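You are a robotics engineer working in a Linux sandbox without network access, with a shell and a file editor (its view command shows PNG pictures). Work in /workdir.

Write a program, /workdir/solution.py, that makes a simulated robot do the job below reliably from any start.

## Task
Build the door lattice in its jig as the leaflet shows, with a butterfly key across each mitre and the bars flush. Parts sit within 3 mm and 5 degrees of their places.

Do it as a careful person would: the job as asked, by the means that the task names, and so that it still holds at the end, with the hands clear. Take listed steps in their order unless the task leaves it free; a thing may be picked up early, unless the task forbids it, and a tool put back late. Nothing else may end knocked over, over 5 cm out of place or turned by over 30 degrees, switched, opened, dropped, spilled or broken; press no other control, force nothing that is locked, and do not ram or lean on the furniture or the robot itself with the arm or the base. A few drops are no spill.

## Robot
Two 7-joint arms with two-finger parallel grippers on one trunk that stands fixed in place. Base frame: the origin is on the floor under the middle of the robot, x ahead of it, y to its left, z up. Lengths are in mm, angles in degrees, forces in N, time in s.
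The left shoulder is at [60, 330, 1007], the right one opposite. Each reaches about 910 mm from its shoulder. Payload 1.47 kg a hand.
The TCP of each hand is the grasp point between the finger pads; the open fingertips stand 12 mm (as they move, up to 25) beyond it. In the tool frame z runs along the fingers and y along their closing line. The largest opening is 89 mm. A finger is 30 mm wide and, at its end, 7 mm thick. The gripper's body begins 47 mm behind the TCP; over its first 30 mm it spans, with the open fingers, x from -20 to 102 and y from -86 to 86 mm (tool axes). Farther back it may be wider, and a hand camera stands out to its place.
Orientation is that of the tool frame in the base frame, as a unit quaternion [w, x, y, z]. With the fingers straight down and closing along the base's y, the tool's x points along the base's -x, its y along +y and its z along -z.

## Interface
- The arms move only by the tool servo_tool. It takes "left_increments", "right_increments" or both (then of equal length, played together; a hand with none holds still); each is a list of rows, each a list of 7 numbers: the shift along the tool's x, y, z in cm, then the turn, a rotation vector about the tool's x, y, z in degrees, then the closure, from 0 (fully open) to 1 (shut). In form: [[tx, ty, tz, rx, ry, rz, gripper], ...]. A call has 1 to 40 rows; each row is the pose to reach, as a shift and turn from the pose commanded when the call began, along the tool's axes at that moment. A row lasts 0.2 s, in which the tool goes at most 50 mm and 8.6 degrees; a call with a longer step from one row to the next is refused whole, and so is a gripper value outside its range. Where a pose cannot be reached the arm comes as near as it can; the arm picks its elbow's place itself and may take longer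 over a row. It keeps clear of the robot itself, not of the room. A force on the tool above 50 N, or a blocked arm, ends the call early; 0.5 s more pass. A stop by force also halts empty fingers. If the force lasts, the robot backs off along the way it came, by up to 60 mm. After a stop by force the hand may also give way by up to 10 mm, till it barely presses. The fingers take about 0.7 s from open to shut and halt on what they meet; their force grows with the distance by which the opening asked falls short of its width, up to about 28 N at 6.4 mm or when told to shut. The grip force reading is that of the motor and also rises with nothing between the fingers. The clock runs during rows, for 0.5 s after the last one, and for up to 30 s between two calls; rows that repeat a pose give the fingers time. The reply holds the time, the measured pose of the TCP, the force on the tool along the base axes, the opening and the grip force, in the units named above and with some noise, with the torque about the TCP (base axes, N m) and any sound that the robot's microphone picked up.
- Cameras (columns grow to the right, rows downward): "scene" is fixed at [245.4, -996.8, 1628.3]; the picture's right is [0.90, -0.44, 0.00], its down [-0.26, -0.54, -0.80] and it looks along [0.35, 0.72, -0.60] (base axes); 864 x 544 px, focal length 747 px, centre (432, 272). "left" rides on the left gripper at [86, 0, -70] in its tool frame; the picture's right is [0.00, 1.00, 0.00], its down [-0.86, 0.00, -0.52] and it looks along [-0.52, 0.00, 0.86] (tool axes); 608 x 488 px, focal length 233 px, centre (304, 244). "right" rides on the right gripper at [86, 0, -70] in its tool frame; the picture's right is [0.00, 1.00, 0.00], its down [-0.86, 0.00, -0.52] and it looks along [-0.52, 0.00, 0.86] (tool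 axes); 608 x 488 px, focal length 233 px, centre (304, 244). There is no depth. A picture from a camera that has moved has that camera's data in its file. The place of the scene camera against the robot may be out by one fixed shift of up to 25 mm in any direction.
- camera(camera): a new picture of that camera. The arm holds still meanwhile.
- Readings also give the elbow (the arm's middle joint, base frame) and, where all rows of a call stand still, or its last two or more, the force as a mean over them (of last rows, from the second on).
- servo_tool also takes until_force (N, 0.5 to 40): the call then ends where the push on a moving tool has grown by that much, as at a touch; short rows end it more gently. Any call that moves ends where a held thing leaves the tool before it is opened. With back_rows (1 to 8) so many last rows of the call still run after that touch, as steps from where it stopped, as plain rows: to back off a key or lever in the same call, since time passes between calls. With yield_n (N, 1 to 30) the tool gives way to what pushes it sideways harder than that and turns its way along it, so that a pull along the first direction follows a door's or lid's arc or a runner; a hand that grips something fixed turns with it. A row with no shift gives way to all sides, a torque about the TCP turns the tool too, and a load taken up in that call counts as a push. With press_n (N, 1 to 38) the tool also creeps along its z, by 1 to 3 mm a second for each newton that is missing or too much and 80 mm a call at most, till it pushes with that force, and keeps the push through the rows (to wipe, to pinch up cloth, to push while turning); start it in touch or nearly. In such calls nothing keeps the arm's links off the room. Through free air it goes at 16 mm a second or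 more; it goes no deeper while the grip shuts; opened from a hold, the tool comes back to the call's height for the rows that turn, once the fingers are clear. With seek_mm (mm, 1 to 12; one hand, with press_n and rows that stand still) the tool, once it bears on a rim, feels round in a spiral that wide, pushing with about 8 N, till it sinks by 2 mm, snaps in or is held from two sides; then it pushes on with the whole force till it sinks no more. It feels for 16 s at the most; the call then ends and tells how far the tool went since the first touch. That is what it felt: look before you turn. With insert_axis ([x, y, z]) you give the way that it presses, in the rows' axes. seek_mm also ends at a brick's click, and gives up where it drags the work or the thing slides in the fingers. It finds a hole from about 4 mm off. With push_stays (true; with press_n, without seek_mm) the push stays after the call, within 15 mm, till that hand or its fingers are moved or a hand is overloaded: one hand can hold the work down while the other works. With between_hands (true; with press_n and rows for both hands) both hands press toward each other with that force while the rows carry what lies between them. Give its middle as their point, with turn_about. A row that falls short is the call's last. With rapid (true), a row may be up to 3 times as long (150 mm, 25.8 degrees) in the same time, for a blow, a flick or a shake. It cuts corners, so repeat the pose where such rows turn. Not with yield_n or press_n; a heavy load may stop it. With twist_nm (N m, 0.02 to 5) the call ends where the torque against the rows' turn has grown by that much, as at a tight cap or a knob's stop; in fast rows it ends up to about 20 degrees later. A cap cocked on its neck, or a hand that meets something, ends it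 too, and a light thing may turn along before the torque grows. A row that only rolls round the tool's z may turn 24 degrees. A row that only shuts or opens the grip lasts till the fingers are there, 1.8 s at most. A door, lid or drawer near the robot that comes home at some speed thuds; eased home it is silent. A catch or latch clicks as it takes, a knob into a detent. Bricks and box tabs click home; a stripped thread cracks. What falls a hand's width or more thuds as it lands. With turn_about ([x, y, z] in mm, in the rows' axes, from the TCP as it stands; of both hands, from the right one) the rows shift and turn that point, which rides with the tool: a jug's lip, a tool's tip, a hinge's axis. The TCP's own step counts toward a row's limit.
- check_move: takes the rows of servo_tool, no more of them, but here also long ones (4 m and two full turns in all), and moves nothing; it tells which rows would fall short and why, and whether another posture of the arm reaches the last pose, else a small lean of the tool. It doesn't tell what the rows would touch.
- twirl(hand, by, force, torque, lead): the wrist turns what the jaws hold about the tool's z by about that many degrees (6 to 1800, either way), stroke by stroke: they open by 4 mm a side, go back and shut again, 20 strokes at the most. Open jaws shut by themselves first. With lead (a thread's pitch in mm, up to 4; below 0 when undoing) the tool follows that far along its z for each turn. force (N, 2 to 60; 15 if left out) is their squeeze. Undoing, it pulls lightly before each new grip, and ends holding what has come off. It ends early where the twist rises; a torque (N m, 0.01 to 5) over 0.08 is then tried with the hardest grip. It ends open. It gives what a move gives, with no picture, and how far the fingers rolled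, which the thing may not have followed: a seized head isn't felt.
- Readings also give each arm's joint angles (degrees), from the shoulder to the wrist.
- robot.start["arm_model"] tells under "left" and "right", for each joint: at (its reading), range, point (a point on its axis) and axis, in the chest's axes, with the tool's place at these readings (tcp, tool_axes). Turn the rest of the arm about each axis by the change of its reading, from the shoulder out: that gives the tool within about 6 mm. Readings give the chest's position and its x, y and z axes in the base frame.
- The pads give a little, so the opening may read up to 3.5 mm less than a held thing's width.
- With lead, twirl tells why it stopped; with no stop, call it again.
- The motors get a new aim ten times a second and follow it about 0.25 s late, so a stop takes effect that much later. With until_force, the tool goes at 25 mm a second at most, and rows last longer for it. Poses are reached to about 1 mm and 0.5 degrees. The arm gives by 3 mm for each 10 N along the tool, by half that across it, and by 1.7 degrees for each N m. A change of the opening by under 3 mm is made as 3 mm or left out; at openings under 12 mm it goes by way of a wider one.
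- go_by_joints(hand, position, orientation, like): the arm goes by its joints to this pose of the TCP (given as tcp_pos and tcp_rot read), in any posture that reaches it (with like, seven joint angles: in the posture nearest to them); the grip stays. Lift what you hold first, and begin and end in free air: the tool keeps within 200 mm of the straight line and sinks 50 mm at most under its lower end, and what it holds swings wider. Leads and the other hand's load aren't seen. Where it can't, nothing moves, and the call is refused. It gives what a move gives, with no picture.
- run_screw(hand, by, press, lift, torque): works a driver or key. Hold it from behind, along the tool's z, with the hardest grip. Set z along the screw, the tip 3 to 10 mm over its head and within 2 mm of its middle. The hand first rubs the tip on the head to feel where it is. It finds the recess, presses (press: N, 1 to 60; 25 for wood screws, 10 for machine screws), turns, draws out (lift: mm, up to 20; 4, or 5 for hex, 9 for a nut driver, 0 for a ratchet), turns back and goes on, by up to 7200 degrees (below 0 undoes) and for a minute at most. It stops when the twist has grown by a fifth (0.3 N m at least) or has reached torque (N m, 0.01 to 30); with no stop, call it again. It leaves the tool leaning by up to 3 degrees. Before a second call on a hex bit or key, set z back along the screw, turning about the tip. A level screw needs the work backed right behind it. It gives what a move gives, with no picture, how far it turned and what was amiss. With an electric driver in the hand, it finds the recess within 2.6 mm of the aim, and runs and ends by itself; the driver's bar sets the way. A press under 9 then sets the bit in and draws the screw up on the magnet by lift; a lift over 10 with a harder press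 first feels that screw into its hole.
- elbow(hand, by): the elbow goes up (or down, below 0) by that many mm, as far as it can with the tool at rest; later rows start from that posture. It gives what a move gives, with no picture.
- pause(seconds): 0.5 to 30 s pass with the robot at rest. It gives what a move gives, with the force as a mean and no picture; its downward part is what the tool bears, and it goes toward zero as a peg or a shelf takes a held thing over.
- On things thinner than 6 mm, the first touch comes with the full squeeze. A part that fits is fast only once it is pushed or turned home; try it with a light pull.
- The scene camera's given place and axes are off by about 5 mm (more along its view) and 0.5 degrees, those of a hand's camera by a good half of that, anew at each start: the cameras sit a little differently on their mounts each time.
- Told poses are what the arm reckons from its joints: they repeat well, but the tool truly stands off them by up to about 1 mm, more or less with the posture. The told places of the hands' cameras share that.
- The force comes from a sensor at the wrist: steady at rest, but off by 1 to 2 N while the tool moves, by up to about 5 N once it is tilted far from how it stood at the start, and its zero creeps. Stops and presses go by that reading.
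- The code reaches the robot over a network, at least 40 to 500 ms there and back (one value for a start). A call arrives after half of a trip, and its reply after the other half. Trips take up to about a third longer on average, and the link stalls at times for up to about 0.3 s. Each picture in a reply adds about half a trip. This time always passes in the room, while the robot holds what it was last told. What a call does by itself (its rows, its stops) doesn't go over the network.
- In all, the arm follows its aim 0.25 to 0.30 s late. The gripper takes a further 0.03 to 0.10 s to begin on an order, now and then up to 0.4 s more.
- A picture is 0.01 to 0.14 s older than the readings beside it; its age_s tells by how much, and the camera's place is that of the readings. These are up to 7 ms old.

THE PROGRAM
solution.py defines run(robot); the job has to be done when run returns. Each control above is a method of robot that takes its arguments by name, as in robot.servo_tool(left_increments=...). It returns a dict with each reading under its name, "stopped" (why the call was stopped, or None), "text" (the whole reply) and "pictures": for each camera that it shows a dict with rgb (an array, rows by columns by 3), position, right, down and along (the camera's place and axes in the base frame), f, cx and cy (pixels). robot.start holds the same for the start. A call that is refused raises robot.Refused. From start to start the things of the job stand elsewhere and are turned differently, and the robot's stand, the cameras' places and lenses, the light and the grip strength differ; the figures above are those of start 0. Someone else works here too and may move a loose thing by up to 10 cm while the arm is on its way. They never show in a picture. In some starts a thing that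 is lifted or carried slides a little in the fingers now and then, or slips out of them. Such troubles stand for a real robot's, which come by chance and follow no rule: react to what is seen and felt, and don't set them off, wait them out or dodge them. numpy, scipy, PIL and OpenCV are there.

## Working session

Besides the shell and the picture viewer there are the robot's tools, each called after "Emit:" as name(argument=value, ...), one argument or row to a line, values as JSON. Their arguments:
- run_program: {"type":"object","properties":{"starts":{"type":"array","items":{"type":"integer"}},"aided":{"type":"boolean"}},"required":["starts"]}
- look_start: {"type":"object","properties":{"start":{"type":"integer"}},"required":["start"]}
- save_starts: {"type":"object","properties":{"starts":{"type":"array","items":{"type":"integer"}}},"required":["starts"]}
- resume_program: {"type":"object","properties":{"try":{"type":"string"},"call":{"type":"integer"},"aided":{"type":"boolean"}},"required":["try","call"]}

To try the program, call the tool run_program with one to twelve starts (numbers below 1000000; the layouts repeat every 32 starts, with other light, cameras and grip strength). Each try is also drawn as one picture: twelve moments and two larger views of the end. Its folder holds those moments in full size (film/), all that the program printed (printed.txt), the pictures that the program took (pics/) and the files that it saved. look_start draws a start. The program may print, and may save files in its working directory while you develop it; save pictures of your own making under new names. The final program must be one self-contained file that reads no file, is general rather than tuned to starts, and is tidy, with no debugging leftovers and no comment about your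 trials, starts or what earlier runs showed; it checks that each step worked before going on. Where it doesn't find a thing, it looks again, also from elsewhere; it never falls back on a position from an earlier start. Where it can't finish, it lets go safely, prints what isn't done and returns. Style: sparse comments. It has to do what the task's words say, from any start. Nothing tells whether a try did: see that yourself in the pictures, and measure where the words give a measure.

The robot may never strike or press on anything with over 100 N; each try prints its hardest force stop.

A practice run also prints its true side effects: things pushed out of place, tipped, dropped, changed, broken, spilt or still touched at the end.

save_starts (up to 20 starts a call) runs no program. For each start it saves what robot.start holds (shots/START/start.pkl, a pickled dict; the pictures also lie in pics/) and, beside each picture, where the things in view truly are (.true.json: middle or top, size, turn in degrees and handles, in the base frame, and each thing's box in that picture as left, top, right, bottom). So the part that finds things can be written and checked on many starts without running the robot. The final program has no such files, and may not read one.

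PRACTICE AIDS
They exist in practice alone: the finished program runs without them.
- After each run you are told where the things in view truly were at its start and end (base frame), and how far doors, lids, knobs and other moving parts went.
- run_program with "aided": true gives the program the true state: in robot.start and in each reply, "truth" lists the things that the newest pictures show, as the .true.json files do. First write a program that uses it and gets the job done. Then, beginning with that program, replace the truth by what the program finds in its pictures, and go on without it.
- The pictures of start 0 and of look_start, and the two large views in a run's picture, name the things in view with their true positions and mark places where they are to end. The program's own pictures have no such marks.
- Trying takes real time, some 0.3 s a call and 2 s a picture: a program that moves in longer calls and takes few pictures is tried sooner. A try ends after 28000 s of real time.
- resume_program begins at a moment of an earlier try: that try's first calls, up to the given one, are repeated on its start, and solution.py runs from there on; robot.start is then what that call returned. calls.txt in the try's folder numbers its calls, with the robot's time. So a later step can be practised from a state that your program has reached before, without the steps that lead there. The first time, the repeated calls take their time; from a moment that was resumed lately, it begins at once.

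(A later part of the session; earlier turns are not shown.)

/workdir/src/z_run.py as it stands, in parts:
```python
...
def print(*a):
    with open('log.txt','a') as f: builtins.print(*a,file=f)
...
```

```bash
cd /workdir; for d in runs/020_*; do echo "=== $d"; grep -E "TROUBLE|DONE|Error|Trouble|gone|anyhow|WIDE|pressed|SOUND|STOP|TEXT" $d/log.txt | cut -c1-170 | head -40; done
```

```text
=== runs/020_start0
100 STOP stopped (left hand): the held thing left the tool; the commanded pose is now the measured one
100 TROUBLE the rail slipped out of the fingers
114 gone rail [675.09 291.06 803.24  -0.04   0.2  -41.1 ] [0.11 0.26 0.45]
114 anyhow rail 0.97 [681.66 309.13 762.48   0.7   -0.32 -40.75] [0.97 0.96 0.92 0.79 0.57 0.55]
281   WIDE 0.64 [ 0.83 -1.72  0.    0.    0.   -0.32]
283   WIDE 0.73 [-2.83 -0.88 -3.   -0.02  3.54 -0.03]
289   WIDE 0.64 [-0.19 -1.13  0.01  0.   -0.   -0.24]
301   WIDE 0.53 [-1.61 -0.23 -3.69 -0.03  1.74 -0.01]
307   WIDE 0.48 [-4.   -0.11  2.72 -0.07  4.6  -0.01]
307 TROUBLE the key has slid in the fingers
312   WIDE 0.62 [-5.63 -0.11  0.61 -0.03  2.15 -0.  ]
370   WIDE 0.86 [0.1  0.9  3.17 1.93 0.01 0.01]
400 TROUBLE the key didn't go in
405   WIDE 0.89 [ 0.11 -0.24 -2.41  0.6  -0.01  0.01]
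433   WIDE 0.92 [-0.12 -1.69 -5.21  4.37  0.02  0.02]
478   WIDE 0.93 [-1.6  -0.96 -2.9   0.67  0.11 -0.05]
486 TROUBLE the lower bar isn't where it was put
496 gone lower bar [786.42  80.77 753.13   0.06   0.15 -90.62] [0.29 0.19 0.25]
496 anyhow lower bar 1.0 [734.97  40.93 766.22  43.08  97.6   89.51] [1.   1.   1.   1.   0.25 0.24]
496 TROUBLE no lower bar lies so that it can be taken
507 TROUBLE no lower bar lies so that it can be taken
519 TROUBLE no lower bar lies so that it can be taken
532 TROUBLE no lower bar lies so that it can be taken
545 TROUBLE no lower bar lies so that it can be taken
557 TROUBLE no lower bar lies so that it can be taken
569 TROUBLE no lower bar lies so that it can be taken
582 TROUBLE no lower bar lies so that it can be taken
594 TROUBLE no lower bar lies so that it can be taken
607 TROUBLE no lower bar lies so that it can be taken
620 TROUBLE no lower bar lies so that it can be taken
632 TROUBLE no lower bar lies so that it can be taken
645 TROUBLE no lower bar lies so that it can be taken
657 TROUBLE no lower bar lies so that it can be taken
669 TROUBLE no lower bar lies so that it can be taken
    try: job.build(); print('DONE', Counted.n, Counted.clock)
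    raise Trouble(f"a {kind} couldn't be fitted")
<run_path>.Trouble: a lower bar couldn't be fitted
=== runs/020_start1
144   WIDE 0.95 [-0.18  0.43 -0.12  0.45  0.   -0.1 ]
148   WIDE 0.8 [-0.04 -0.    0.06 -0.28  0.02 -0.  ]
150   WIDE 0.87 [ 0.03 -0.03 -0.02 -0.2  -0.   -0.01]
158 TROUBLE the rail isn't where it was put
169 gone rail [778.09  31.37 745.77  -0.82  -1.3   90.01] [0.35 0.3  0.39]
169 anyhow rail 1.0 [741.65  17.75 753.44  -3.    -0.86 138.73] [1.   1.   1.   0.92 0.91 0.62]
195 TROUBLE the rail isn't where it was put
205 gone rail [775.73  34.37 743.67  -1.59   2.83  91.55] [0.73 0.59 0.68]
205 anyhow rail 1.0 [775.55  35.41 751.71   1.19  -2.09  92.06] [1.   1.   0.99 0.96 0.95 0.95]
252 TROUBLE the rail isn't where it was put
262 gone rail [778.23  29.04 739.41   1.73  -2.36  89.99] [0.37 0.   0.32]
262 anyhow rail 0.58 [709.28 -16.52 769.37   5.13  25.42 124.11] [0.58 0.54 0.51 0.38 0.38 0.36]
290 anyhow rail 0.63 [ 754.3  -624.07  780.05   96.06   -0.01   -0.47] [0.63 0.59 0.49 0.49 0.44 0.42]
311   WIDE 0.62 [-2.62 -0.52 -0.03  0.01  0.   -0.48]
321   WIDE 0.56 [-1.87 -0.23  0.01  0.   -0.    0.11]
331   WIDE 0.52 [ -0.22   1.29   4.76 -10.48  -0.46  -1.06]
339   WIDE 0.47 [ 0.42 -0.26  3.56 -9.36 -0.26  0.12]
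339 TROUBLE the rail has slid in the fingers
343   WIDE 0.49 [  0.1   -7.47   1.35 -21.34  -0.54   0.41]
359 gone rail [634.9  277.71 742.07  -0.03   0.07  28.78] [0.17 0.25 0.31]
359 anyhow rail 0.44 [ 619.83  266.55  780.9   -25.81  109.85 -107.37] [0.44 0.35 0.3  0.29 0.27 0.26]
389 anyhow rail 0.96 [738.44   5.55 753.55  -3.16  -1.6  133.67] [0.96 0.96 0.82 0.82 0.64 0.59]
424 pressed (array([46. ,  0. , 28.8]), 270, 40, 0, array([0., 0., 0.])) 9.05119524092629
471   WIDE 0.93 [-0.02 -2.59 -3.44 -5.69 -0.01  0.  ]
493 TROUBLE the key isn't where it was put
503 gone key [781.98 140.35 762.32   0.36  -0.07 -41.44] [0.46 0.63 0.57]
503 anyhow key 1.0 [782.7  141.19 766.84  41.96 -17.4  -42.61] [1.   0.69 0.67 0.66 0.65 0.6 ]
516   WIDE 0.95 [ 0.06 -0.69  0.31 -1.57  0.01 -0.02]
518   WIDE 0.94 [-0.01 -1.42 -0.03 -4.93  0.   -0.01]
549   WIDE 0.9 [ 0.99  0.03  7.45 -0.04 14.01  0.01]
557   WIDE 0.91 [  0.69  -0.39  -4.67   0.03 -13.09  -0.01]
581 TROUBLE the key didn't go in
587   WIDE 0.94 [ 0.31 -0.06 -0.43 -0.03 -9.03 -0.01]
603 gone upper bar [ 696.61 -386.88  744.23    0.     -0.      0.13] [0.72]
603 anyhow upper bar 0.59 [450.12 -24.68 772.77 127.95 125.31   9.61] [0.59 0.56 0.54 0.52 0.5  0.49]
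783   WIDE 0.88 [ 0.29  0.46 -1.43  0.04  0.31 -0.12]
DONE 932 1458.7
=== runs/020_start10
164 pressed (array([-0. ,  0. , 25.2]), 270, 40, 0, array([0., 0., 0.])) 10.078966046752726
175 TROUBLE the rail isn't where it was
193 TROUBLE the rail isn't where it was
212 TROUBLE the rail isn't where it was
227 gone rail [692.29 473.43 739.89   0.    -0.    -6.85] [0.01 0.   0.  ]
251 TROUBLE the rail isn't where it was put
262 gone rail [ 673.13  195.97  757.81   -1.67   -0.05 -179.54] [0.05 0.2  0.08]
262 anyhow rail 0.39 [ 761.16   86.98  795.59 -120.12  127.31  -19.76] [0.39 0.33 0.32 0.3  0.27 0.23]
293 anyhow rail 0.55 [769.56  59.27 778.64 -12.98  -6.64  88.12] [0.55 0.45 0.36 0.31 0.3  0.29]
293 TROUBLE no rail is to be seen
309 anyhow rail 0.52 [769.73  80.53 789.75 -78.19 -87.28  56.87] [0.52 0.36 0.34 0.27 0.25 0.25]
336 anyhow rail 0.58 [ 751.81  671.08  757.98 -100.72  140.44   -7.48] [0.58 0.57 0.57 0.57 0.51 0.43]
336 TROUBLE no rail is to be seen
350 anyhow rail 0.46 [ 655.5    20.8   770.4     1.32   12.13 -178.48] [0.46 0.29 0.26 0.25 0.21 0.17]
377 anyhow rail 0.53 [ 472.63  493.1   767.8  -145.75   98.48   31.49] [0.53 0.52 0.36 0.29 0.28 0.27]
377 TROUBLE no rail is to be seen
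393 anyhow rail 0.4 [770.55  80.3  792.69 -76.01 -84.39  62.63] [0.4  0.38 0.3  0.29 0.29 0.28]
424 anyhow rail 0.51 [767.1   57.72 771.79  -5.52  -2.44  89.56] [0.51 0.38 0.37 0.32 0.29 0.28]
424 TROUBLE no rail is to be seen
440 anyhow rail 0.49 [ 823.39  332.6   758.37   33.88 -173.09   12.81] [0.49 0.39 0.38 0.37 0.3  0.28]
467 anyhow rail 0.6 [470.27 641.03 762.39 -70.92  86.08 -72.3 ] [0.6  0.59 0.58 0.58 0.56 0.43]
467 TROUBLE no rail is to be seen
481 anyhow rail 0.49 [766.94  87.31 774.03 -15.18  -9.06  88.2 ] [0.49 0.46 0.39 0.25 0.25 0.23]
508 anyhow rail 0.42 [768.15  84.43 782.12  -9.84 -20.48  90.1 ] [0.42 0.29 0.2  0.19 0.17 0.17]
508 TROUBLE no rail is to be seen
524 anyhow rail 0.4 [ 572.13   85.66  795.93 -122.21 -122.51   10.32] [0.4  0.35 0.34 0.24 0.19 0.17]
554 anyhow rail 1.0 [664.58 171.53 773.23 148.78  97.57  -3.58] [1.   1.   1.   0.7  0.61 0.61]
554 TROUBLE no rail lies so that it can be taken
570 TROUBLE no rail lies so that it can be taken
585 TROUBLE no rail lies so that it can be taken
600 TROUBLE no rail lies so that it can be taken
615 TROUBLE no rail lies so that it can be taken
630 TROUBLE no rail lies so that it can be taken
    try: job.build(); print('DONE', Counted.n, Counted.clock)
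    raise Trouble(f"a {kind} couldn't be fitted")
<run_path>.Trouble: a rail couldn't be fitted
=== runs/020_start13
146   WIDE 0.74 [ 0.02 -0.01 -0.   -0.    0.   -0.03]
148   WIDE 0.69 [-0.03  0.01 -0.   -0.    0.    0.02]
156 TROUBLE the rail isn't where it was put
166 gone rail [778.79  75.4  740.53   0.63  -1.41  89.88] [0.35 0.29 0.17]
166 anyhow rail 0.99 [738.66  35.42 754.96  -2.86  -1.13 140.05] [0.99 0.99 0.99 0.93 0.87 0.87]
178   WIDE 0.95 [-0.09 -0.04  0.07 -0.55  0.   -0.18]
184   WIDE 0.83 [ 0.07  0.23 -0.16  1.4   0.02  0.07]
DONE 525 799.1
=== runs/020_start14
167 TROUBLE the rail isn't where it was put
178 gone rail [777.5  -70.46 744.11  -2.79   2.36  89.91] [0.42 0.31 0.41]
178 anyhow rail 0.98 [ 739.84 -121.24  769.27   -4.3  -115.4   136.43] [0.98 0.96 0.49 0.47 0.44 0.42]
178 TROUBLE no rail lies so that it can be taken
190 TROUBLE no rail lies so that it can be taken
203 TROUBLE no rail lies so that it can be taken
216 TROUBLE no rail lies so that it can be taken
229 TROUBLE no rail lies so that it can be taken
243 TROUBLE no rail lies so that it can be taken
256 TROUBLE no rail lies so that it can be taken
269 TROUBLE no rail lies so that it can be taken
282 TROUBLE no rail lies so that it can be taken
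295 TROUBLE no rail lies so that it can be taken
308 TROUBLE no rail lies so that it can be taken
322 TROUBLE no rail lies so that it can be taken
335 TROUBLE no rail lies so that it can be taken
348 TROUBLE no rail lies so that it can be taken
362 TROUBLE no rail lies so that it can be taken
    try: job.build(); print('DONE', Counted.n, Counted.clock)
    raise Trouble(f"a {kind} couldn't be fitted")
<run_path>.Trouble: a rail couldn't be fitted
=== runs/020_start15
245   WIDE 0.89 [-0.03 -1.72 -3.15  2.25  0.01 -0.02]
269   WIDE 0.84 [-0.15  1.54  0.73  3.23  0.    0.  ]
271   WIDE 0.86 [ 0.   -1.   -1.04 -1.38 -0.   -0.  ]
DONE 489 682.8
=== runs/020_start2
97 STOP stopped in row 8 (left hand): the held thing left the tool; the commanded pose is now the measured one
97 TROUBLE the rail slipped out of the fingers
111 gone rail [625.95 387.   800.87   0.04   0.15  -5.91] [0.26 0.17 0.16]
111 anyhow rail 0.98 [626.   392.23 755.46  89.95   3.25   3.25] [0.98 0.98 0.57 0.57 0.49 0.47]
160 TROUBLE the rail isn't where it was put
174 gone rail [620.83  20.26 737.16  -0.59   3.83   0.92] [0.41 0.   0.36]
174 anyhow rail 0.99 [617.81  62.07 772.57  81.88 160.23   0.48] [0.99 0.67 0.67 0.47 0.47 0.44]
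174 TROUBLE no rail lies so that it can be taken
189 TROUBLE no rail lies so that it can be taken
204 TROUBLE no rail lies so that it can be taken
219 TROUBLE no rail lies so that it can be taken
234 TROUBLE no rail lies so that it can be taken
249 TROUBLE no rail lies so that it can be taken
264 TROUBLE no rail lies so that it can be taken
279 TROUBLE no rail lies so that it can be taken
294 TROUBLE no rail lies so that it can be taken
309 TROUBLE no rail lies so that it can be taken
323 TROUBLE no rail lies so that it can be taken
337 TROUBLE no rail lies so that it can be taken
352 TROUBLE no rail lies so that it can be taken
367 TROUBLE no rail lies so that it can be taken
382 TROUBLE no rail lies so that it can be taken
    try: job.build(); print('DONE', Counted.n, Counted.clock)
    raise Trouble(f"a {kind} couldn't be fitted")
<run_path>.Trouble: a rail couldn't be fitted
=== runs/020_start22
145   WIDE 0.76 [-0.07  0.01 -0.    0.    0.    0.  ]
147   WIDE 0.73 [-0.03 -0.01 -0.    0.    0.    0.02]
155 TROUBLE the rail isn't where it was put
165 gone rail [777.54  79.98 744.77   1.4   -1.63  89.99] [0.38 0.28 0.34]
165 anyhow rail 0.99 [755.41  48.26 754.19  -2.6    0.67 129.4 ] [0.99 0.99 0.99 0.85 0.84 0.84]
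177   WIDE 0.78 [-0.09 -0.89 -0.68 -1.42  0.01  0.04]
212   WIDE 0.9 [-0.21 -2.08  1.46 -7.16  0.06  0.09]
222 TROUBLE the rail isn't where it was put
232 gone rail [777.44  73.92 746.34  -1.29  -0.98  89.92] [0.4  0.24 0.32]
232 anyhow rail 0.46 [925.24 190.8  760.64 -24.45 176.81 -11.4 ] [0.46 0.44 0.33 0.31 0.28 0.26]
259 gone rail [748.75 531.96 739.21  -0.    -0.   -38.73] [0.68 0.49]
259 anyhow rail 0.66 [749.07 531.67 738.28  -0.2   -0.04 -38.74] [0.66 0.62 0.59 0.56 0.55 0.54]
259 TROUBLE no rail is to be seen
267 anyhow rail 0.45 [581.04  53.13 787.84  82.74  74.8   62.77] [0.45 0.43 0.42 0.37 0.34 0.34]
299 anyhow rail 0.35 [ 750.39 -574.35  780.31   96.29    0.05    0.64] [0.35 0.33 0.31 0.29 0.28 0.24]
308 TROUBLE the fingers didn't get round the rail
321 anyhow rail 1.0 [752.98 535.88 760.75  -0.35  -0.06  39.33] [1.   1.   0.89 0.88 0.88 0.45]
337   WIDE 0.83 [-0.02  0.22 -0.08  1.25  0.01  0.03]
345 TROUBLE the rail isn't where it was put
348 SOUND heard thud
348 TEXT ['heard: thud']
355 gone rail [777.41  79.45 743.73  -0.65  -1.09  89.88] [0.3  0.27 0.35]
355 anyhow rail 0.98 [744.83  47.07 754.18  -2.66   0.44 143.74] [0.98 0.98 0.98 0.94 0.86 0.84]
395 TROUBLE the rail isn't where it was put
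405 gone rail [776.62  78.44 751.04   0.1   -0.02  89.95] [0.18 0.31 0.15]
405 anyhow rail 0.96 [744.61  52.56 770.12  37.42 105.33 101.32] [0.96 0.96 0.63 0.57 0.52 0.51]
405 TROUBLE no rail lies so that it can be taken
418 TROUBLE no rail lies so that it can be taken
430 TROUBLE no rail lies so that it can be taken
442 TROUBLE no rail lies so that it can be taken
455 TROUBLE no rail lies so that it can be taken
466 TROUBLE no rail lies so that it can be taken
479 TROUBLE no rail lies so that it can be taken
491 TROUBLE no rail lies so that it can be taken
    try: job.build(); print('DONE', Counted.n, Counted.clock)
    raise Trouble(f"a {kind} couldn't be fitted")
<run_path>.Trouble: a rail couldn't be fitted
=== runs/020_start24
137 TROUBLE the rail isn't where it was
141 SOUND heard thud
141 TEXT ['heard: thud']
149 gone rail [715.   185.24 739.12  -0.    -0.     1.5 ] [0.01 0.02 0.08]
149 anyhow rail 0.88 [ 619.86  105.02  782.29  -55.8  -154.63   36.44] [0.88 0.7  0.63 0.52 0.41 0.4 ]
149 TROUBLE no rail lies so that it can be taken
164 gone rail [ 618.01  106.89  782.32  -55.8  -154.64   36.44] [0.44 0.42 0.6 ]
164 anyhow rail 0.58 [ 713.77  278.18  793.16 -158.21    0.77    0.71] [0.58 0.56 0.46 0.43 0.4  0.39]
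192 anyhow rail 0.92 [ 619.09  107.48  778.97  -54.51 -149.29   47.5 ] [0.92 0.5  0.47 0.39 0.37 0.33]
192 TROUBLE no rail lies so that it can be taken
206 gone rail [ 619.48  107.54  778.99  -54.67 -149.2    47.47] [0.54 0.71 0.76]
206 anyhow rail 0.47 [ 602.9    13.83  796.06 -118.57 -118.51   17.9 ] [0.47 0.46 0.42 0.42 0.4  0.38]
234 anyhow rail 0.68 [740.19 293.24 782.84 179.57  -0.8   -1.39] [0.68 0.55 0.51 0.45 0.43 0.42]
324 TROUBLE the rail isn't where it was put
334 anyhow rail 0.53 [ 706.36 -121.75  769.87  -19.91   -4.81    0.93] [0.53 0.49 0.41 0.37 0.35 0.34]
365 gone rail [824.27 -15.89 750.32   1.18  -0.37  90.77] [0.38 0.37 0.38]
365 anyhow rail 0.98 [ 618.49  106.85  783.38  -53.57 -149.05   46.55] [0.98 0.76 0.75 0.75 0.75 0.72]
365 TROUBLE no rail lies so that it can be taken
380 anyhow rail 0.58 [599.44  -7.71 786.85   6.71  -1.91 -88.8 ] [0.58 0.46 0.44 0.43 0.35 0.3 ]
408 anyhow rail 0.79 [825.61 -15.26 762.5  -13.84 -10.44  89.24] [0.79 0.78 0.77 0.67 0.66 0.63]
408 TROUBLE no rail lies so that it can be taken
422 gone rail [819.28 -14.27 762.46 -13.92 -10.23  87.8 ] [0.61]
422 anyhow rail 0.45 [ 827.79   14.08  773.51 -127.24  125.82    0.05] [0.45 0.42 0.41 0.33 0.26 0.19]
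450 anyhow rail 0.98 [829.13 -16.2  751.13  -7.93  -9.29  90.38] [0.98 0.84 0.8  0.79 0.75 0.46]
450 TROUBLE no rail lies so that it can be taken
464 TROUBLE no rail lies so that it can be taken
479 TROUBLE no rail lies so that it can be taken
494 TROUBLE no rail lies so that it can be taken
509 TROUBLE no rail lies so that it can be taken
524 TROUBLE no rail lies so that it can be taken
539 TROUBLE no rail lies so that it can be taken
554 TROUBLE no rail lies so that it can be taken
569 TROUBLE no rail lies so that it can be taken
584 TROUBLE no rail lies so that it can be taken
599 TROUBLE no rail lies so that it can be taken
614 TROUBLE no rail lies so that it can be taken
    try: job.build(); print('DONE', Counted.n, Counted.clock)
    raise Trouble(f"a {kind} couldn't be fitted")
<run_path>.Trouble: a rail couldn't be fitted
=== runs/020_start4
164 TROUBLE the rail isn't where it was put
175 gone rail [826.49  23.12 744.34   4.46  -3.57  91.36] [0.32 0.31 0.16]
175 anyhow rail 0.81 [772.23  32.7  759.69  -1.2    7.94  85.24] [0.81 0.71 0.71 0.35 0.31 0.29]
175 TROUBLE no rail lies so that it can be taken
186 TROUBLE no rail lies so that it can be taken
197 TROUBLE no rail lies so that it can be taken
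208 TROUBLE no rail lies so that it can be taken
219 TROUBLE no rail lies so that it can be taken
230 TROUBLE no rail lies so that it can be taken
241 TROUBLE no rail lies so that it can be taken
252 TROUBLE no rail lies so that it can be taken
263 TROUBLE no rail lies so that it can be taken
274 TROUBLE no rail lies so that it can be taken
285 TROUBLE no rail lies so that it can be taken
296 TROUBLE no rail lies so that it can be taken
307 TROUBLE no rail lies so that it can be taken
318 TROUBLE no rail lies so that it can be taken
329 TROUBLE no rail lies so that it can be taken
    try: job.build(); print('DONE', Counted.n, Counted.clock)
    raise Trouble(f"a {kind} couldn't be fitted")
<run_path>.Trouble: a rail couldn't be fitted
=== runs/020_start6
164 TROUBLE the rail isn't where it was
182 gone rail [684.51 181.86 738.9    0.    -0.   149.52] [0.15 0.15 0.  ]
216 pressed (array([-0. ,  0. , 25.5]), 270, 40, 0, array([0., 0., 0.])) 10.876308170015818
307   WIDE 0.77 [-1.28  0.31 -1.93 -0.03  4.68  0.  ]
335 pressed (array([ 0. ,  0. , 20.3]), 315, 40, 0, array([0., 0., 0.])) 10.20671960840923
413 TROUBLE the lower bar isn't where it was put
424 gone lower bar [785.96 -68.68 751.49   0.28   0.   -89.55] [0.21 0.21 0.1 ]
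424 anyhow lower bar 0.99 [ 774.47 -141.4   766.96    0.95  120.08  118.05] [0.99 0.99 0.99 0.7  0.49 0.33]
424 TROUBLE no lower bar lies so that it can be taken
435 TROUBLE no lower bar lies so that it can be taken
447 TROUBLE no lower bar lies so that it can be taken
460 TROUBLE no lower bar lies so that it can be taken
471 TROUBLE no lower bar lies so that it can be taken
483 TROUBLE no lower bar lies so that it can be taken
496 TROUBLE no lower bar lies so that it can be taken
508 TROUBLE no lower bar lies so that it can be taken
520 TROUBLE no lower bar lies so that it can be taken
532 TROUBLE no lower bar lies so that it can be taken
544 TROUBLE no lower bar lies so that it can be taken
556 TROUBLE no lower bar lies so that it can be taken
569 TROUBLE no lower bar lies so that it can be taken
581 TROUBLE no lower bar lies so that it can be taken
593 TROUBLE no lower bar lies so that it can be taken
    try: job.build(); print('DONE', Counted.n, Counted.clock)
    raise Trouble(f"a {kind} couldn't be fitted")
<run_path>.Trouble: a lower bar couldn't be fitted
=== runs/020_start8
124 STOP stopped in row 5 (left hand): the held thing left the tool; the commanded pose is now the measured one
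124 TROUBLE the rail slipped out of the fingers
137 gone rail [ 655.51  512.47  781.37    0.19   -0.29 -178.7 ] [0.05 0.15 0.34]
149   WIDE 0.82 [-0.24  0.26  0.23  0.34  0.05  0.03]
156   WIDE 0.89 [ 0.07  0.87 -1.52  3.39 -0.01 -0.05]
166 TROUBLE the rail isn't where it was put
171 SOUND heard thud
171 TEXT ['heard: thud']
178 gone rail [672.43 -81.   746.09  -0.11  -0.3   -0.06] [0.36 0.1  0.43]
178 anyhow rail 0.99 [ 602.3  -125.3   754.2    14.25    6.53   52.5 ] [0.99 0.99 0.69 0.62 0.59 0.57]
197   WIDE 0.93 [ 0.01  0.04 -4.75  0.01  0.01 -0.04]
217   WIDE 0.82 [-0.16  0.09 -0.52  0.44  0.01 -0.07]
221   WIDE 0.75 [-0.07  0.19 -0.21  1.58 -0.01 -0.02]
223   WIDE 0.77 [ 0.08 -0.25  0.11 -2.14 -0.01 -0.02]
231 TROUBLE the rail isn't where it was put
241 gone rail [778.27  27.99 744.81  -1.13  -0.64  90.22] [0.27 0.24 0.31]
241 gone lower bar [ 698.02 -167.07  744.89   -0.      0.      0.12] [0.56 0.57]
241 anyhow rail 1.0 [747.46   5.67 754.57  -2.58   0.14 133.28] [1.   0.99 0.99 0.9  0.89 0.89]
241 anyhow lower bar 1.0 [ 697.67 -159.69  747.97   59.91    0.17   -0.24] [1.   1.   1.   0.6  0.57 0.43]
253   WIDE 0.75 [ 0.01 -0.06 -0.    0.01  0.   -0.31]
257   WIDE 0.77 [-0.01 -0.01 -0.93 -0.93 -0.01 -0.01]
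294 TROUBLE the rail isn't where it was put
304 gone rail [777.45  25.29 755.22   1.75  -0.74  89.88] [0.18 0.16 0.38]
304 anyhow rail 0.43 [687.89 -69.09 799.02 161.57   1.4    8.1 ] [0.43 0.42 0.31 0.31 0.29 0.29]
333 gone rail [ 599.91  216.92  739.96    0.      0.   -168.33] [0.46 0.55 0.  ]
333 gone upper bar [ 688.63 -324.12  744.97   -0.     -0.      0.06] [0.5 0.5 0. ]
333 anyhow rail 0.57 [ 756.09  616.55  761.8    99.95 -149.58   -0.41] [0.57 0.56 0.56 0.5  0.5  0.5 ]
333 TROUBLE no rail is to be seen
341 anyhow rail 0.6 [633.58 195.05 788.66 178.6   16.48   1.79] [0.6  0.55 0.54 0.51 0.51 0.46]
373 anyhow rail 0.57 [692.29 554.78 799.1  106.97 132.77   3.36] [0.57 0.36 0.35 0.33 0.33 0.32]
381 TROUBLE the fingers didn't get round the rail
393 anyhow rail 0.35 [ 626.57  184.09  799.36   10.12 -176.06   22.48] [0.35 0.29 0.26 0.24 0.22 0.22]
423 gone upper bar [ 705.43 -355.74  744.99    0.     -0.      0.08] [0.57 0.5  0.57]
423 anyhow rail 0.92 [ 656.69  191.98  771.78   10.24 -175.14   22.4 ] [0.92 0.91 0.91 0.58 0.58 0.52]
423 TROUBLE no rail lies so that it can be taken
438 TROUBLE no rail lies so that it can be taken
453 TROUBLE no rail lies so that it can be taken
468 TROUBLE no rail lies so that it can be taken
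483 TROUBLE no rail lies so that it can be taken
498 TROUBLE no rail lies so that it can be taken
```

```bash
cd /workdir && sed -n '/far rail/,/left rail/p' runs/020_start13/log.txt | cut -c1-200; ls runs/020_start13/pics | sed -n 55,75p
```

```text
135 ##### far rail
135 == rail left (array([ 0. , 40.3,  4.3]), -90, 14, 43.3, array([0., 0., 0.])) 45.3 11.4 [633.38 344.1  740.39  -0.    -0.   179.94] [780.45  79.63 748.37   0.     0.    89.89]
138 seen 1.0 [ 0.44 -0.18  0.14  0.    0.    0.01] drift [0.06 0.09 0.02] 64.4
140 seen 0.99 [-0.02 -0.1   0.07 -0.    0.   -0.02] drift [-0.  0. -0.] 45.5
144 held 0.86 slip [-0.09 -0.31 -0.   -0.    0.    0.04] drift [-0.16  0.04 -0.25] w 43.2
146 held 0.74 slip [ 0.02 -0.01 -0.   -0.    0.   -0.03] drift [ 0.02 -0.05 -0.1 ] w 43.2
146   WIDE 0.74 [ 0.02 -0.01 -0.   -0.    0.   -0.03]
148 held 0.69 slip [-0.03  0.01 -0.   -0.    0.    0.02] drift [0.1  0.05 0.11] w 43.2
148   WIDE 0.69 [-0.03  0.01 -0.   -0.    0.    0.02]
150    caught 0.3 [ 0.15 -0.3 ] [-0.1  0.6  0.2]
150   insert 0.3 [-0.21 -0.27  0.43 -0.24 -0.25 -0.06] [-0.1  0.6  0.2]
151   open 43.2 46.0 [ 0.   0.4 -0.1]
156 measured 0.24
156 TROUBLE the rail isn't where it was put
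166 inspect [778.82  76.77 755.37]
166 gone rail [778.79  75.4  740.53   0.63  -1.41  89.88] [0.35 0.29 0.17]
166 anyhow rail 0.99 [738.66  35.42 754.96  -2.86  -1.13 140.05] [0.99 0.99 0.99 0.93 0.87 0.87]
166 == rail left (array([46. , 39.7,  4.3]), -90, 18, 31.3, array([0., 0., 0.])) 33.3 12.7 [738.66  35.42 754.96  -2.86  -1.13 140.05] [780.45  79.63 748.37   0.     0.    89.89]
172 seen 0.99 [ 0.03  0.01  0.04 -0.   -0.    0.02] drift [ 0.08  0.06 -0.21] 64.9
174 seen 0.99 [ 0.    0.08  0.07 -0.   -0.    0.01] drift [ 0.18 -0.11 -0.38] 33.6
178 held 0.46 slip [-0.83 -1.48 -0.06  0.01  0.   -0.19] drift [ 0.22  0.18 -0.19] w 31.3
178   WIDE 0.95 [-0.09 -0.04  0.07 -0.55  0.   -0.18]
182 held 0.92 slip [-0.01  0.07  0.    0.    0.   -0.05] drift [-0.14  0.06  0.34] w 31.3
184 held 0.79 slip [ 0.01  0.    0.   -0.    0.    0.  ] drift [-0.01 -0.19  0.08] w 31.3
184   WIDE 0.83 [ 0.07  0.23 -0.16  1.4   0.02  0.07]
186    caught 0.58 [0.05 0.13] [ 0.1  0.3 -0.5]
186   insert 0.58 [ 0.18  0.11  0.36  0.1  -0.2  -0.12] [ 0.1  0.3 -0.5]
187   open 31.3 34.0 [-0.4  0.3 -0.6]
192 measured 0.98
192 OFFSETS 0.45 0.43 [ 0.25 -0.2   0.21  0.17 -0.08  0.06]
192 ##### left rail
521 FINAL far rail 0.98 [ 0.76 -0.02]
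521 FINAL left rail 0.9 [ 0.25 -0.16]
098_right.json
098_right.png
100_right.json
100_right.png
102_right.json
102_right.png
112_left.json
112_left.png
114_left.json
114_left.png
119_left.json
119_left.png
124_left.json
124_left.png
126_left.json
126_left.png
133_left.json
133_left.png
135_left.json
135_left.png
140_left.json
```

```bash
cd /workdir && sed -n 148,158p runs/020_start13/calls.txt | cut -c1-400; grep -n "def release" -A16 tmp/src_v1/*.py; grep -n "open_to" tmp/src_v1/*.py
```

```text
148 226.3 s camera
149 229.1 s servo_tool
150 232.8 s servo_tool
151 234.0 s servo_tool
152 236.1 s servo_tool
153 237.6 s servo_tool
154 237.7 s camera
155 239.3 s servo_tool
156 239.5 s camera
157 241.3 s go_by_joints
158 242.8 s go_by_joints
tmp/src_v1/d_arm.py:95:    def open_to(self, opening):
tmp/src_v1/f_job.py:140:        arm.open_to(max(plan.opening, 45))
tmp/src_v1/f_job.py:149:        arm.open_to(0)
tmp/src_v1/f_job.py:175:        arm.open_to(plan.grip.openings[0])
tmp/src_v1/f_job.py:179:        arm.open_to(70)
tmp/src_v1/f_job.py:200:                plan.arm.held = None; plan.arm.open_to(89)
```

```bash
cd /workdir && sed -n 130,205p tmp/src_v1/f_job.py | cut -c1-220; grep -h "  open " runs/020_*/log.txt | awk '{print $3,$4}' | sort | uniq -c | sort -k2,2n -k3,3n
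```

```text
        gives = [holds(self.jig, self.things, self.arms, kind, pose, False) for pose in goals]
        plans = []
        for part in self.loose(kind):
            takes = holds(self.jig, self.others(part), self.arms, kind, part.pose, True)
            plans += [best_plan(part, takes, *option) for option in zip(goals, gives)]
        return min(filter(None, plans), key=lambda plan: plan.cost, default=None)

    def take(self, plan):
        arm, part = plan.arm, plan.part
        self.travel(arm, self.aloft(part.pose @ plan.grip.pose))
        arm.open_to(max(plan.opening, 45))
        for height in (24, 0):
            shot = self.look(arm); before = part.pose
            share = fit_thing(part, [shot], self.things, (5, 5, 0.3, 0, 0, 5))
            dbg('seen', round(share, 2), six(inv(before) @ part.pose), 'drift', six(inv(shot.tool) @ arm.drift @ shot.tool), shot=shot, things=self.things)  # DBG
            arm.closure = 1 - plan.opening / FULL_OPENING
            goal = arm.drift @ raised(part.pose, height) @ plan.grip.pose
            stopped = arm.glide(goal, stride=4, until_force=4)
            dbg('down', stopped, six(inv(goal) @ arm.pose), arm.opening, arm.force)  # DBG
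        arm.open_to(0)
        dbg('shut', arm.opening, arm.force, six(inv(goal) @ arm.pose))  # DBG
        arm.held, arm.grip = part, inv(plan.grip.pose)
        self.rise(arm)
        self.check_held(arm)

    def put(self, plan):
        arm, part = plan.arm, plan.part
        entry = {"rail": 22, "key": 8}.get(part.kind, 18)

        def tool(height):
            return arm.drift @ raised(plan.goal, height) @ inv(arm.grip)

        self.travel(arm, tool(entry + 14))
        self.check_held(arm)
        for k in range(8):
            arm.glide(tool(entry + 3), stride=4)
            self.check_held(arm)
            dbg('  error', six(inv(plan.goal) @ part.pose))  # DBG
            stopped = arm.glide(tool(-2.5), stride=2, until_force=5)
            err = six(inv(plan.goal) @ inv(arm.drift) @ arm.pose @ arm.grip)
            dbg('  insert', bool(stopped), err, arm.force, arm.joints.round(), (arm.posture(arm.pose) if arm.posture(arm.pose) is not None else np.zeros(1)).round())  # DBG
            if err[2] < 4:
                break
        self.check_held(arm)
        dbg('  error', six(inv(plan.goal) @ part.pose))  # DBG
        arm.open_to(plan.grip.openings[0])
        dbg('  open', arm.opening, arm.force)  # DBG
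        arm.held = None
        self.rise(arm)
        arm.open_to(70)
        shot = self.look(arm)
        part.pose = plan.goal
        share = fit_thing(part, [shot], self.things, (3, 3, 3, 1, 1, 3))
        dbg('PLACED', round(share, 2), six(inv(plan.goal) @ part.pose), shot=shot, things=self.things)  # DBG
        part.pose = plan.goal
        fit_thing(part, [shot], self.things, (0.3, 0.3, 0, 0, 0, 0.3))
        part.settled = True

    def build(self):
        for name, kind, place in lattice_places():
            plan = self.choose(kind, self.jig.pose @ place)
            if plan is None:
                print(name, 'no plan')
                continue
            dbg('==', name, plan.arm.side, plan.grip.note, plan.opening, round(plan.cost, 1))  # DBG
            try:
                self.take(plan)
                self.put(plan)
            except Trouble as e:
                dbg('TROUBLE', e, plan.arm.opening)
                plan.arm.held = None; plan.arm.open_to(89)
                self.travel(plan.arm, viewpoint(plan.arm, self.jig, plan.arm.pose[:3, 3] * (1, 1, 0) + (0, 0, 750), 200))
                dbg('lost', shot=self.look(plan.arm), things=self.things)
                self.things.remove(plan.part)
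                return
      2 8.0 10.8
      6 8.0 11.2
      8 8.1 11.2
      8 8.1 11.3
      1 15.7 19.3
      1 16.0 19.3
      3 16.0 19.6
      1 16.1 19.5
      7 28.0 30.8
      1 28.1 30.7
      1 28.1 30.8
      5 28.1 31.3
      4 28.1 32.0
      1 31.2 34.0
      2 31.2 34.1
      1 31.2 34.3
      1 31.3 34.0
      1 31.3 34.1
      1 31.7 34.3
      3 31.9 35.5
      5 31.9 35.6
      5 32.0 35.5
     17 32.0 35.6
      2 32.0 35.7
      2 32.1 35.6
      5 43.1 45.9
      2 43.2 45.9
      7 43.2 46.0
      2 43.2 46.1
      1 43.2 46.3
      1 43.2 46.4
      2 43.2 46.5
```

```bash
cd /workdir && for r in 012 013 014 015 016; do echo $r; cat runs/${r}_*/log.txt 2>/dev/null| grep -E "  open " | awk '{print $3}' | sort -n | uniq -c | tr '\n' ';'; echo; done
```

```text
012

013

014

015

016
      3 11.9;      9 12.0;      6 12.2;      4 12.3;      2 12.4;      6 12.5;      7 12.8;      2 12.9;      6 13.2;      4 13.3;      8 31.9;     17 32.0;      4 32.1;      9 36.3;     18 36.4;      4 36.5;      1 36.8;      2 43.2;      1 45.5;      1 45.6;      1 45.9;
```

```bash
cd /workdir && grep -B4 -A2 -E "  open (43|45)" runs/016_*/log.txt | cut -c1-220
```

```text
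runs/016_start10/log.txt-142   error [-0.12  0.57 25.02 -0.01 -0.04  0.07]
runs/016_start10/log.txt-143   insert False [-0.1  -0.26 -0.03 -0.13  0.08  0.06] [-0.4 -0.2  3. ] [22. 56. -1. 67. -6. 44. 25.] [22. 57. -2. 67. -5. 44. 25.]
runs/016_start10/log.txt-144 held 0.9 slip [-0.31  0.02  0.   -0.   -0.   -0.03] drift [ 0.69 -0.07 -0.24 -0.02  0.    0.02] w 43.2
runs/016_start10/log.txt-144   error [-0.42 -0.08 -0.15 -0.24  0.04  0.04]
runs/016_start10/log.txt:145   open 43.2 [ 0.4 -0.7  2.3]
runs/016_start10/log.txt-148 PLACED 0.94 [-0.01  0.03  0.18 -0.1  -0.14  0.03]
runs/016_start10/log.txt-148 == left rail left (array([ 0. , 40.3,  4.3]), -90, 14, 43.3) 45.3 13.3
--
runs/016_start13/log.txt-141   error [-0.24  0.28 24.39 -0.14  0.16  0.2 ]
runs/016_start13/log.txt-142   insert True [-0.55 -0.19  0.84 -0.35  0.12  0.03] [0.3 0.1 0.1] [22. 56. -1. 67. -6. 43. 25.] [22. 57. -2. 67. -5. 43. 25.]
runs/016_start13/log.txt-143 held 0.97 slip [ 0.1  -0.03 -0.    0.   -0.   -0.01] drift [-0.01 -0.21  0.41 -0.01  0.01  0.06] w 43.2
runs/016_start13/log.txt-143   error [-0.25 -0.33  0.49 -0.33  0.14  0.1 ]
runs/016_start13/log.txt:144   open 45.5 [ 0.3  0.1 -0.3]
runs/016_start13/log.txt-147 PLACED 0.9 [-0.38  0.04  0.87 -0.14 -0.06 -0.01]
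runs/016_start13/log.txt-147 == left rail left (array([-13.2,   0. ,  10. ]), 180, 20, 32) 45 2.7
--
runs/016_start14/log.txt-152   error [ 0.09  0.35 25.22  0.11  0.1   0.15]
runs/016_start14/log.txt-153   insert True [ 0.23  0.51  3.21 -0.14 -0.1  -0.05] [-0.4 -0.6  0.6] [23. 57. -2. 65. -5. 45. 25.] [23. 57. -2. 65. -6. 45. 26.]
runs/016_start14/log.txt-154 held 0.34 slip [ 0.13  0.9   0.   -0.    0.   -0.08] drift [ 0.55  0.5  -0.97 -0.02 -0.    0.04] w 43.2
runs/016_start14/log.txt-154   error [ 0.59  1.61  2.92 -0.06 -0.09 -0.07]
runs/016_start14/log.txt:155   open 43.2 [-0.2 -0.3  0.2]
runs/016_start14/log.txt-158 PLACED 0.97 [ 0.98  0.36  4.56 -1.37 -1.85  0.02]
runs/016_start14/log.txt-158 == left rail left (array([10.9,  0. ,  5. ]), 180, 20, 32) 45 1.4
--
runs/016_start3/log.txt-143   error [-0.05  0.62 24.62 -0.05 -0.15 -0.01]
runs/016_start3/log.txt-144   insert False [-0.44 -0.12 -0.28 -0.18  0.09 -0.02] [-1.7  1.2  3.1] [ 26.  58.  -2.  65. -10.  41.  32.] [27. 58. -3. 65. -9. 41. 31.]
runs/016_start3/log.txt-145 held 0.99 slip [-0.13 -0.    0.   -0.   -0.    0.03] drift [ 0.26 -0.46  0.29 -0.01  0.    0.04] w 43.2
runs/016_start3/log.txt-145   error [-0.43 -0.37 -0.05 -0.22  0.09  0.07]
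runs/016_start3/log.txt:146   open 45.6 [ 0.  -0.1  0.4]
runs/016_start3/log.txt-149 PLACED 0.97 [-0.51  0.09  0.25 -0.01 -0.07  0.1 ]
runs/016_start3/log.txt-149 == left rail left (array([11.8,  0. , 10. ]), 180, 20, 32) 45 1.8
--
runs/016_start7/log.txt-147   error [ 0.01  0.4  25.21  0.12 -0.08  0.12]
runs/016_start7/log.txt-148   insert False [-0.39 -0.44 -0.37 -0.15  0.1   0.12] [-1.6  0.8  2.9] [ 31.  63.  -3.  58. -13.  41.  38.] [ 31.  63.  -4.  58. -12.  40.  38.]
runs/016_start7/log.txt-149 held 0.98 slip [-0.2   0.01  0.    0.    0.   -0.1 ] drift [ 0.38 -0.38  0.02 -0.02  0.    0.02] w 43.2
runs/016_start7/log.txt-149   error [-0.42 -0.53 -0.01 -0.07  0.06  0.01]
runs/016_start7/log.txt:150   open 45.9 [ 0.1 -0.1  0.4]
runs/016_start7/log.txt-153 PLACED 0.95 [ 0.13 -0.44 -0.14 -0.08  0.06  0.01]
runs/016_start7/log.txt-153 == left rail left (array([10.9,  0. ,  5. ]), 180, 20, 32) 45 1.4
```

```bash
cd /workdir && for d in runs/020_*; do grep -E "^[0-9]+ (==|  open|measured)" $d/log.txt | awk -v d=$d '/==/{g=$0} /open/{o=$0} /measured/{ if (g ~ /43.3|31.3/ || $3<0.6) print d, substr(g,1,90), "|", substr(o,1,24), "|", $0}'; done
```

```text
runs/020_start0 163 == rail left (array([ 0. , 38.2,  4.3]), -90, 26, 43.3, array([0., 0., 0.])) 45.3 12.7 | 181   open 43.1 45.9 [-0 | 186 measured 0.97
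runs/020_start0 459 == lower bar left (array([ 0. , -2. , 10.3]), 90, 25, 42.9, array([0., 0., 0.])) 45.3  | 481   open 43.1 45.9 [-0 | 486 measured 0.2
runs/020_start1 133 == rail left (array([ 0. , 39.7,  4.3]), -90, 18, 43.3, array([0., 0., 0.])) 45.3 12.1 | 153   open 43.2 46.0 [-0 | 158 measured 0.34
runs/020_start1 169 == rail left (array([46. , 40.3,  4.3]), -90, 14, 31.3, array([0., 0., 0.])) 33.3 12.9 | 190   open 31.2 34.3 [-0 | 195 measured 0.33
runs/020_start1 226 == rail left (array([ 0. , 40.3,  4.3]), -90, 14, 43.3, array([0., 0., 0.])) 45.3 13.2 | 247   open 43.2 46.3 [ 0 | 252 measured 0.12
runs/020_start1 389 == rail left (array([46. , 38.2,  4.3]), -90, 26, 31.3, array([0., 0., 0.])) 33.3 13.4 | 413   open 31.2 34.1 [ 0 | 418 measured 0.99
runs/020_start1 389 == rail left (array([46. , 38.2,  4.3]), -90, 26, 31.3, array([0., 0., 0.])) 33.3 13.4 | 413   open 31.2 34.1 [ 0 | 429 measured 0.96
runs/020_start1 457 == key left (array([ 0. , -7. ,  9.5]), 90, 30, 27.7, array([0., 0., 0.])) 40.7 5.0 [  | 488   open 28.1 32.0 [-0 | 493 measured 0.44
runs/020_start10 135 == rail left (array([ 0. , 40.3,  4.3]), -90, 14, 43.3, array([0., 0., 0.])) 45.3 11.2 | 153   open 43.2 46.5 [-0 | 158 measured 0.71
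runs/020_start10 135 == rail left (array([ 0. , 40.3,  4.3]), -90, 14, 43.3, array([0., 0., 0.])) 45.3 11.2 | 153   open 43.2 46.5 [-0 | 169 measured 0.84
runs/020_start10 227 == rail left (array([ 0. , 40.3,  4.3]), -90, 14, 43.3, array([0., 0., 0.])) 45.3 15.0 | 246   open 43.2 46.5 [-0 | 251 measured 0.21
runs/020_start13 135 == rail left (array([ 0. , 40.3,  4.3]), -90, 14, 43.3, array([0., 0., 0.])) 45.3 11.4 | 151   open 43.2 46.0 [ 0 | 156 measured 0.24
runs/020_start13 166 == rail left (array([46. , 39.7,  4.3]), -90, 18, 31.3, array([0., 0., 0.])) 33.3 12.7 | 187   open 31.3 34.0 [-0 | 192 measured 0.98
runs/020_start14 139 == rail right (array([ 0. , 40.3,  4.3]), -90, 14, 43.3, array([0., 0., 0.])) 45.3 11. | 162   open 43.2 45.9 [-0 | 167 measured 0.27
runs/020_start15 104 == rail left (array([-37.5,   0. ,   5. ]), 180, 10, 32, array([0., 0., 0.])) 45 5.9 [ | 122   open 32.0 35.6 [ 0 | 127 measured 0.97
runs/020_start2 135 == rail left (array([ 0. , 40.3,  4.3]), -90, 14, 43.3, array([0., 0., 0.])) 45.3 11.0 | 155   open 43.2 46.0 [-0 | 160 measured 0.25
runs/020_start22 132 == rail left (array([ 0. , 40.3,  4.3]), -90, 14, 43.3, array([0., 0., 0.])) 45.3 11.3 | 150   open 43.2 46.0 [ 0 | 155 measured 0.18
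runs/020_start22 165 == rail left (array([46. , 39.7,  4.3]), -90, 18, 31.3, array([0., 0., 0.])) 33.3 12.5 | 188   open 31.2 34.0 [-0 | 193 measured 0.99
runs/020_start22 193 == rail left (array([ 0. , 38.2,  4.3]), -90, 26, 43.3, array([0., 0., 0.])) 45.3 11.6 | 217   open 43.2 46.0 [-0 | 222 measured 0.28
runs/020_start22 321 == rail left (array([ 0. , 39.7,  4.3]), -90, 18, 43.3, array([0., 0., 0.])) 45.3 12.2 | 340   open 43.2 46.4 [ 0 | 345 measured 0.3
runs/020_start22 372 == rail left (array([ 0. , 39. ,  4.3]), -90, 22, 43.3, array([0., 0., 0.])) 45.3 11.0 | 390   open 43.2 46.0 [-0 | 395 measured 0.18
runs/020_start24 300 == rail left (array([46. , 38.2,  4.3]), -90, 26, 31.3, array([0., 0., 0.])) 33.3 14.5 | 319   open 31.2 34.1 [0. | 324 measured 0.4
runs/020_start4 139 == rail left (array([ 0. , 38.2,  4.3]), -90, 26, 43.3, array([0., 0., 0.])) 45.3 13.5 | 159   open 43.2 45.9 [-0 | 164 measured 0.15
runs/020_start6 182 == rail right (array([ 0. , 39. ,  4.3]), -90, 22, 43.3, array([0., 0., 0.])) 45.3 12. | 203   open 43.2 46.1 [ 0 | 208 measured 0.89
runs/020_start6 182 == rail right (array([ 0. , 39. ,  4.3]), -90, 22, 43.3, array([0., 0., 0.])) 45.3 12. | 203   open 43.2 46.1 [ 0 | 221 measured 0.87
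runs/020_start6 388 == lower bar right (array([ 0. , -2. , 10.3]), 90, 25, 42.9, array([0., 0., 0.])) 45.3 | 408   open 43.2 46.1 [ 0 | 413 measured 0.15
runs/020_start8 137 == rail left (array([ 0. , 39.7,  4.3]), -90, 18, 43.3, array([0., 0., 0.])) 45.3 12.0 | 161   open 43.1 45.9 [-0 | 166 measured 0.28
runs/020_start8 205 == rail left (array([ 0. , 39.7,  4.3]), -90, 18, 43.3, array([0., 0., 0.])) 45.3 12.1 | 226   open 43.1 45.9 [-0 | 231 measured 0.29
runs/020_start8 241 == rail left (array([46. , 40.3,  4.3]), -90, 14, 31.3, array([0., 0., 0.])) 33.3 12.9 | 262   open 31.3 34.1 [-0 | 267 measured 0.91
runs/020_start8 267 == rail left (array([ 0. , 38.2,  4.3]), -90, 26, 43.3, array([0., 0., 0.])) 45.3 11.9 | 289   open 43.1 45.9 [ 0 | 294 measured 0.19
```

```bash
cd /workdir && cat > solution.py <<'EOF'
def run(robot):
    def go(w,n=2):
        r=robot.servo_tool(left_increments=[[0,0,0,0,0,0,1-w/89]]*n)
        return (w,r['left_width'],r['left_grasp_force'],round(r['clock'],1))
    for rep in range(2):
      for w in (43.3,43.8,44.3,44.6,44.9,45.2,45.5,45.8,46.1):
        print(go(0),go(w),go(w),go(w,4))
    print(go(0),go(46.6),go(45.0),go(44.5),go(44.0),go(43.5),go(43.0))
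    print(go(0),go(50),go(44.7),go(44.7))
    print(go(0),go(48),go(44.2),go(44.2))
EOF
```

```text
(no output)
```

Emit:
resume_program(
  try="020_start13",
  call=150,
)

```text
start 13: the program ran to its end; ended at 352 s after 87 calls; force stops 0; side effects: mitred side is still touched; picture: runs/021_start13/film.png
truly, at the start (base frame, mm): 
truly, at the end (base frame, mm): 
(0, 43.2, 22.2, 233.9) (43.3, 43.2, 1.5, 235.6) (43.3, 43.2, 1.9, 236.7) (43.3, 43.2, 1.9, 238.2)
(0, 43.2, 21.3, 239.5) (43.8, 43.2, 1.6, 241.1) (43.8, 43.2, 1.6, 242.2) (43.8, 43.2, 1.4, 243.7)
(0, 43.2, 20.8, 245.0) (44.3, 43.2, 6.1, 246.7) (44.3, 43.2, 5.4, 247.8) (44.3, 43.2, 5.2, 249.3)
(0, 43.2, 21.1, 250.6) (44.6, 43.2, 7.5, 252.2) (44.6, 43.2, 7.4, 253.3) (44.6, 43.2, 7.8, 254.8)
(0, 43.2, 21.6, 255.9) (44.9, 43.2, 7.5, 257.6) (44.9, 43.2, 7.7, 258.7) (44.9, 43.2, 8.1, 260.2)
(0, 43.2, 21.1, 261.5) (45.2, 46.0, 0.1, 263.1) (45.2, 46.0, 0.1, 264.2) (45.2, 46.0, 0.1, 265.7)
(0, 43.2, 22.2, 267.6) (45.5, 45.3, 0.1, 269.3) (45.5, 45.3, 0.0, 270.4) (45.5, 45.3, 0.1, 271.9)
(0, 43.2, 21.5, 273.2) (45.8, 45.5, 0.1, 274.3) (45.8, 45.5, 0.1, 275.4) (45.8, 45.5, 0.0, 276.9)
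(0, 43.2, 21.7, 278.7) (46.1, 45.5, 0.0, 279.8) (46.1, 45.5, 0.1, 280.9) (46.1, 45.5, 0.0, 282.4)
(0, 43.2, 21.6, 283.7) (43.3, 43.7, 0.1, 285.4) (43.3, 43.7, 0.0, 286.5) (43.3, 43.7, 0.2, 288.0)
(0, 43.2, 21.6, 289.3) (43.8, 43.2, 1.6, 290.9) (43.8, 43.2, 1.7, 292.0) (43.8, 43.2, 1.8, 293.5)
(0, 43.2, 21.4, 294.8) (44.3, 43.7, 0.1, 296.5) (44.3, 43.7, 0.0, 297.6) (44.3, 43.7, 0.1, 299.1)
(0, 43.2, 21.5, 300.4) (44.6, 43.2, 11.7, 302.2) (44.6, 43.2, 12.3, 303.3) (44.6, 43.2, 12.2, 304.8)
(0, 43.2, 22.0, 305.9) (44.9, 44.4, 0.0, 307.5) (44.9, 44.4, 0.0, 308.6) (44.9, 44.4, 0.1, 310.1)
(0, 43.2, 22.0, 311.8) (45.2, 46.0, 0.0, 313.5) (45.2, 46.0, 0.0, 314.6) (45.2, 46.0, 0.0, 316.1)
(0, 43.2, 21.6, 317.4) (45.5, 46.0, 0.0, 319.0) (45.5, 46.0, 0.1, 320.1) (45.5, 46.0, 0.1, 321.6)
(0, 43.2, 21.9, 322.9) (45.8, 45.5, 0.0, 324.0) (45.8, 45.5, 0.1, 325.1) (45.8, 45.5, 0.1, 326.6)
(0, 43.2, 21.5, 327.9) (46.1, 45.5, 0.1, 329.0) (46.1, 45.5, 0.0, 330.1) (46.1, 45.5, 0.1, 331.6)
(0, 43.2, 21.9, 333.5) (46.6, 46.0, 0.0, 334.6) (45.0, 43.2, 15.5, 335.9) (44.5, 43.2, 14.9, 337.5) (44.0, 43.2, 1.5, 339.1) (43.5, 43.2, 1.2, 340.3) (43.0, 43.2, 1.1, 341.4)
(0, 43.2, 20.9, 342.7) (50, 49.2, 0.0, 344.0) (44.7, 43.2, 8.4, 345.3) (44.7, 43.2, 8.2, 346.4)
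(0, 43.2, 20.8, 347.7) (48, 47.1, 0.0, 349.2) (44.2, 43.2, 12.7, 350.5) (44.2, 43.2, 12.8, 351.6)
```

```bash
cd /workdir && for d in runs/020_*; do grep -E "^[0-9]+ (==|seen)" $d/log.txt | awk -v d=$d '/==/{g=$0;k=0; split($0,a,"\\)\\) "); split(a[2],b," "); ask=b[1]} /seen/{k++; if(k==2) printf "%s>%s ", substr(ask,1,4), $NF}'; echo; done
```

```text
45>44.8 45>44.8 45>44.5 45.3>45.6 45>45.1 28.6>28.3 28.6>28.8 28.6>28.3 40.7>40.3 40.7>40.9 40.7>40.3 45.3>44.8 
45>44.7 45>44.5 45.3>45.5 33.3>33.5 45>44.7 45.3>45.5 33.3>33.5 33.3>32.8 45>45.2 40.7>40.3 40.7>40.8 28.6>28.9 40.7>40.8 40.7>40.8 40.7>40.8 21>20.8 16.6>16.9 16.6>16.9 21>20.8 16.6>16.9 21>21.3 21>21.3 21>21.3 
45>44.9 45>44.4 45.3>45.5 45.3>44.9 45.3>45.5 
45>44.9 45>44.4 45.3>45.5 33.3>33.6 45>44.9 40.7>40.7 40.7>41.2 40.7>41.2 40.7>40.7 16.6>16.8 21>20.7 16.6>16.1 21>21.2 16.6>16.8 16.6>16.3 16.6>16.8 21>20.7 
45>44.9 40.6>40.5 45.3>44.9 
45>44.8 45>44.4 45>45.6 45>44.4 40.7>40.8 40.7>40.8 36.3>36.4 40.7>40.8 16.6>16.8 16.6>16.0 21>21.2 16.6>16.8 16.6>16.4 16.6>16.0 16.6>16.8 21>20.8 
45>44.8 45>44.8 45.3>45.5 
45>44.9 45>44.4 45.3>45.6 33.3>32.9 45.3>45.6 45.3>44.9 45>44.9 45.3>45.6 
40.6>40.8 45.3>45.5 45>44.7 45>44.7 45>44.5 33.3>33.5 
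45>44.8 45>44.3 45.3>45.6 
45>44.9 45>44.4 45>44.4 45.3>44.9 45.3>44.9 45>44.9 28.6>28.4 28.6>28.1 40.7>41.1 40.7>40.8 45.3>44.9 
45>45.0 45.3>45.6 45.3>45.0 45>45.0 45.3>45.6 33.3>33.5 45.3>45.0 
```

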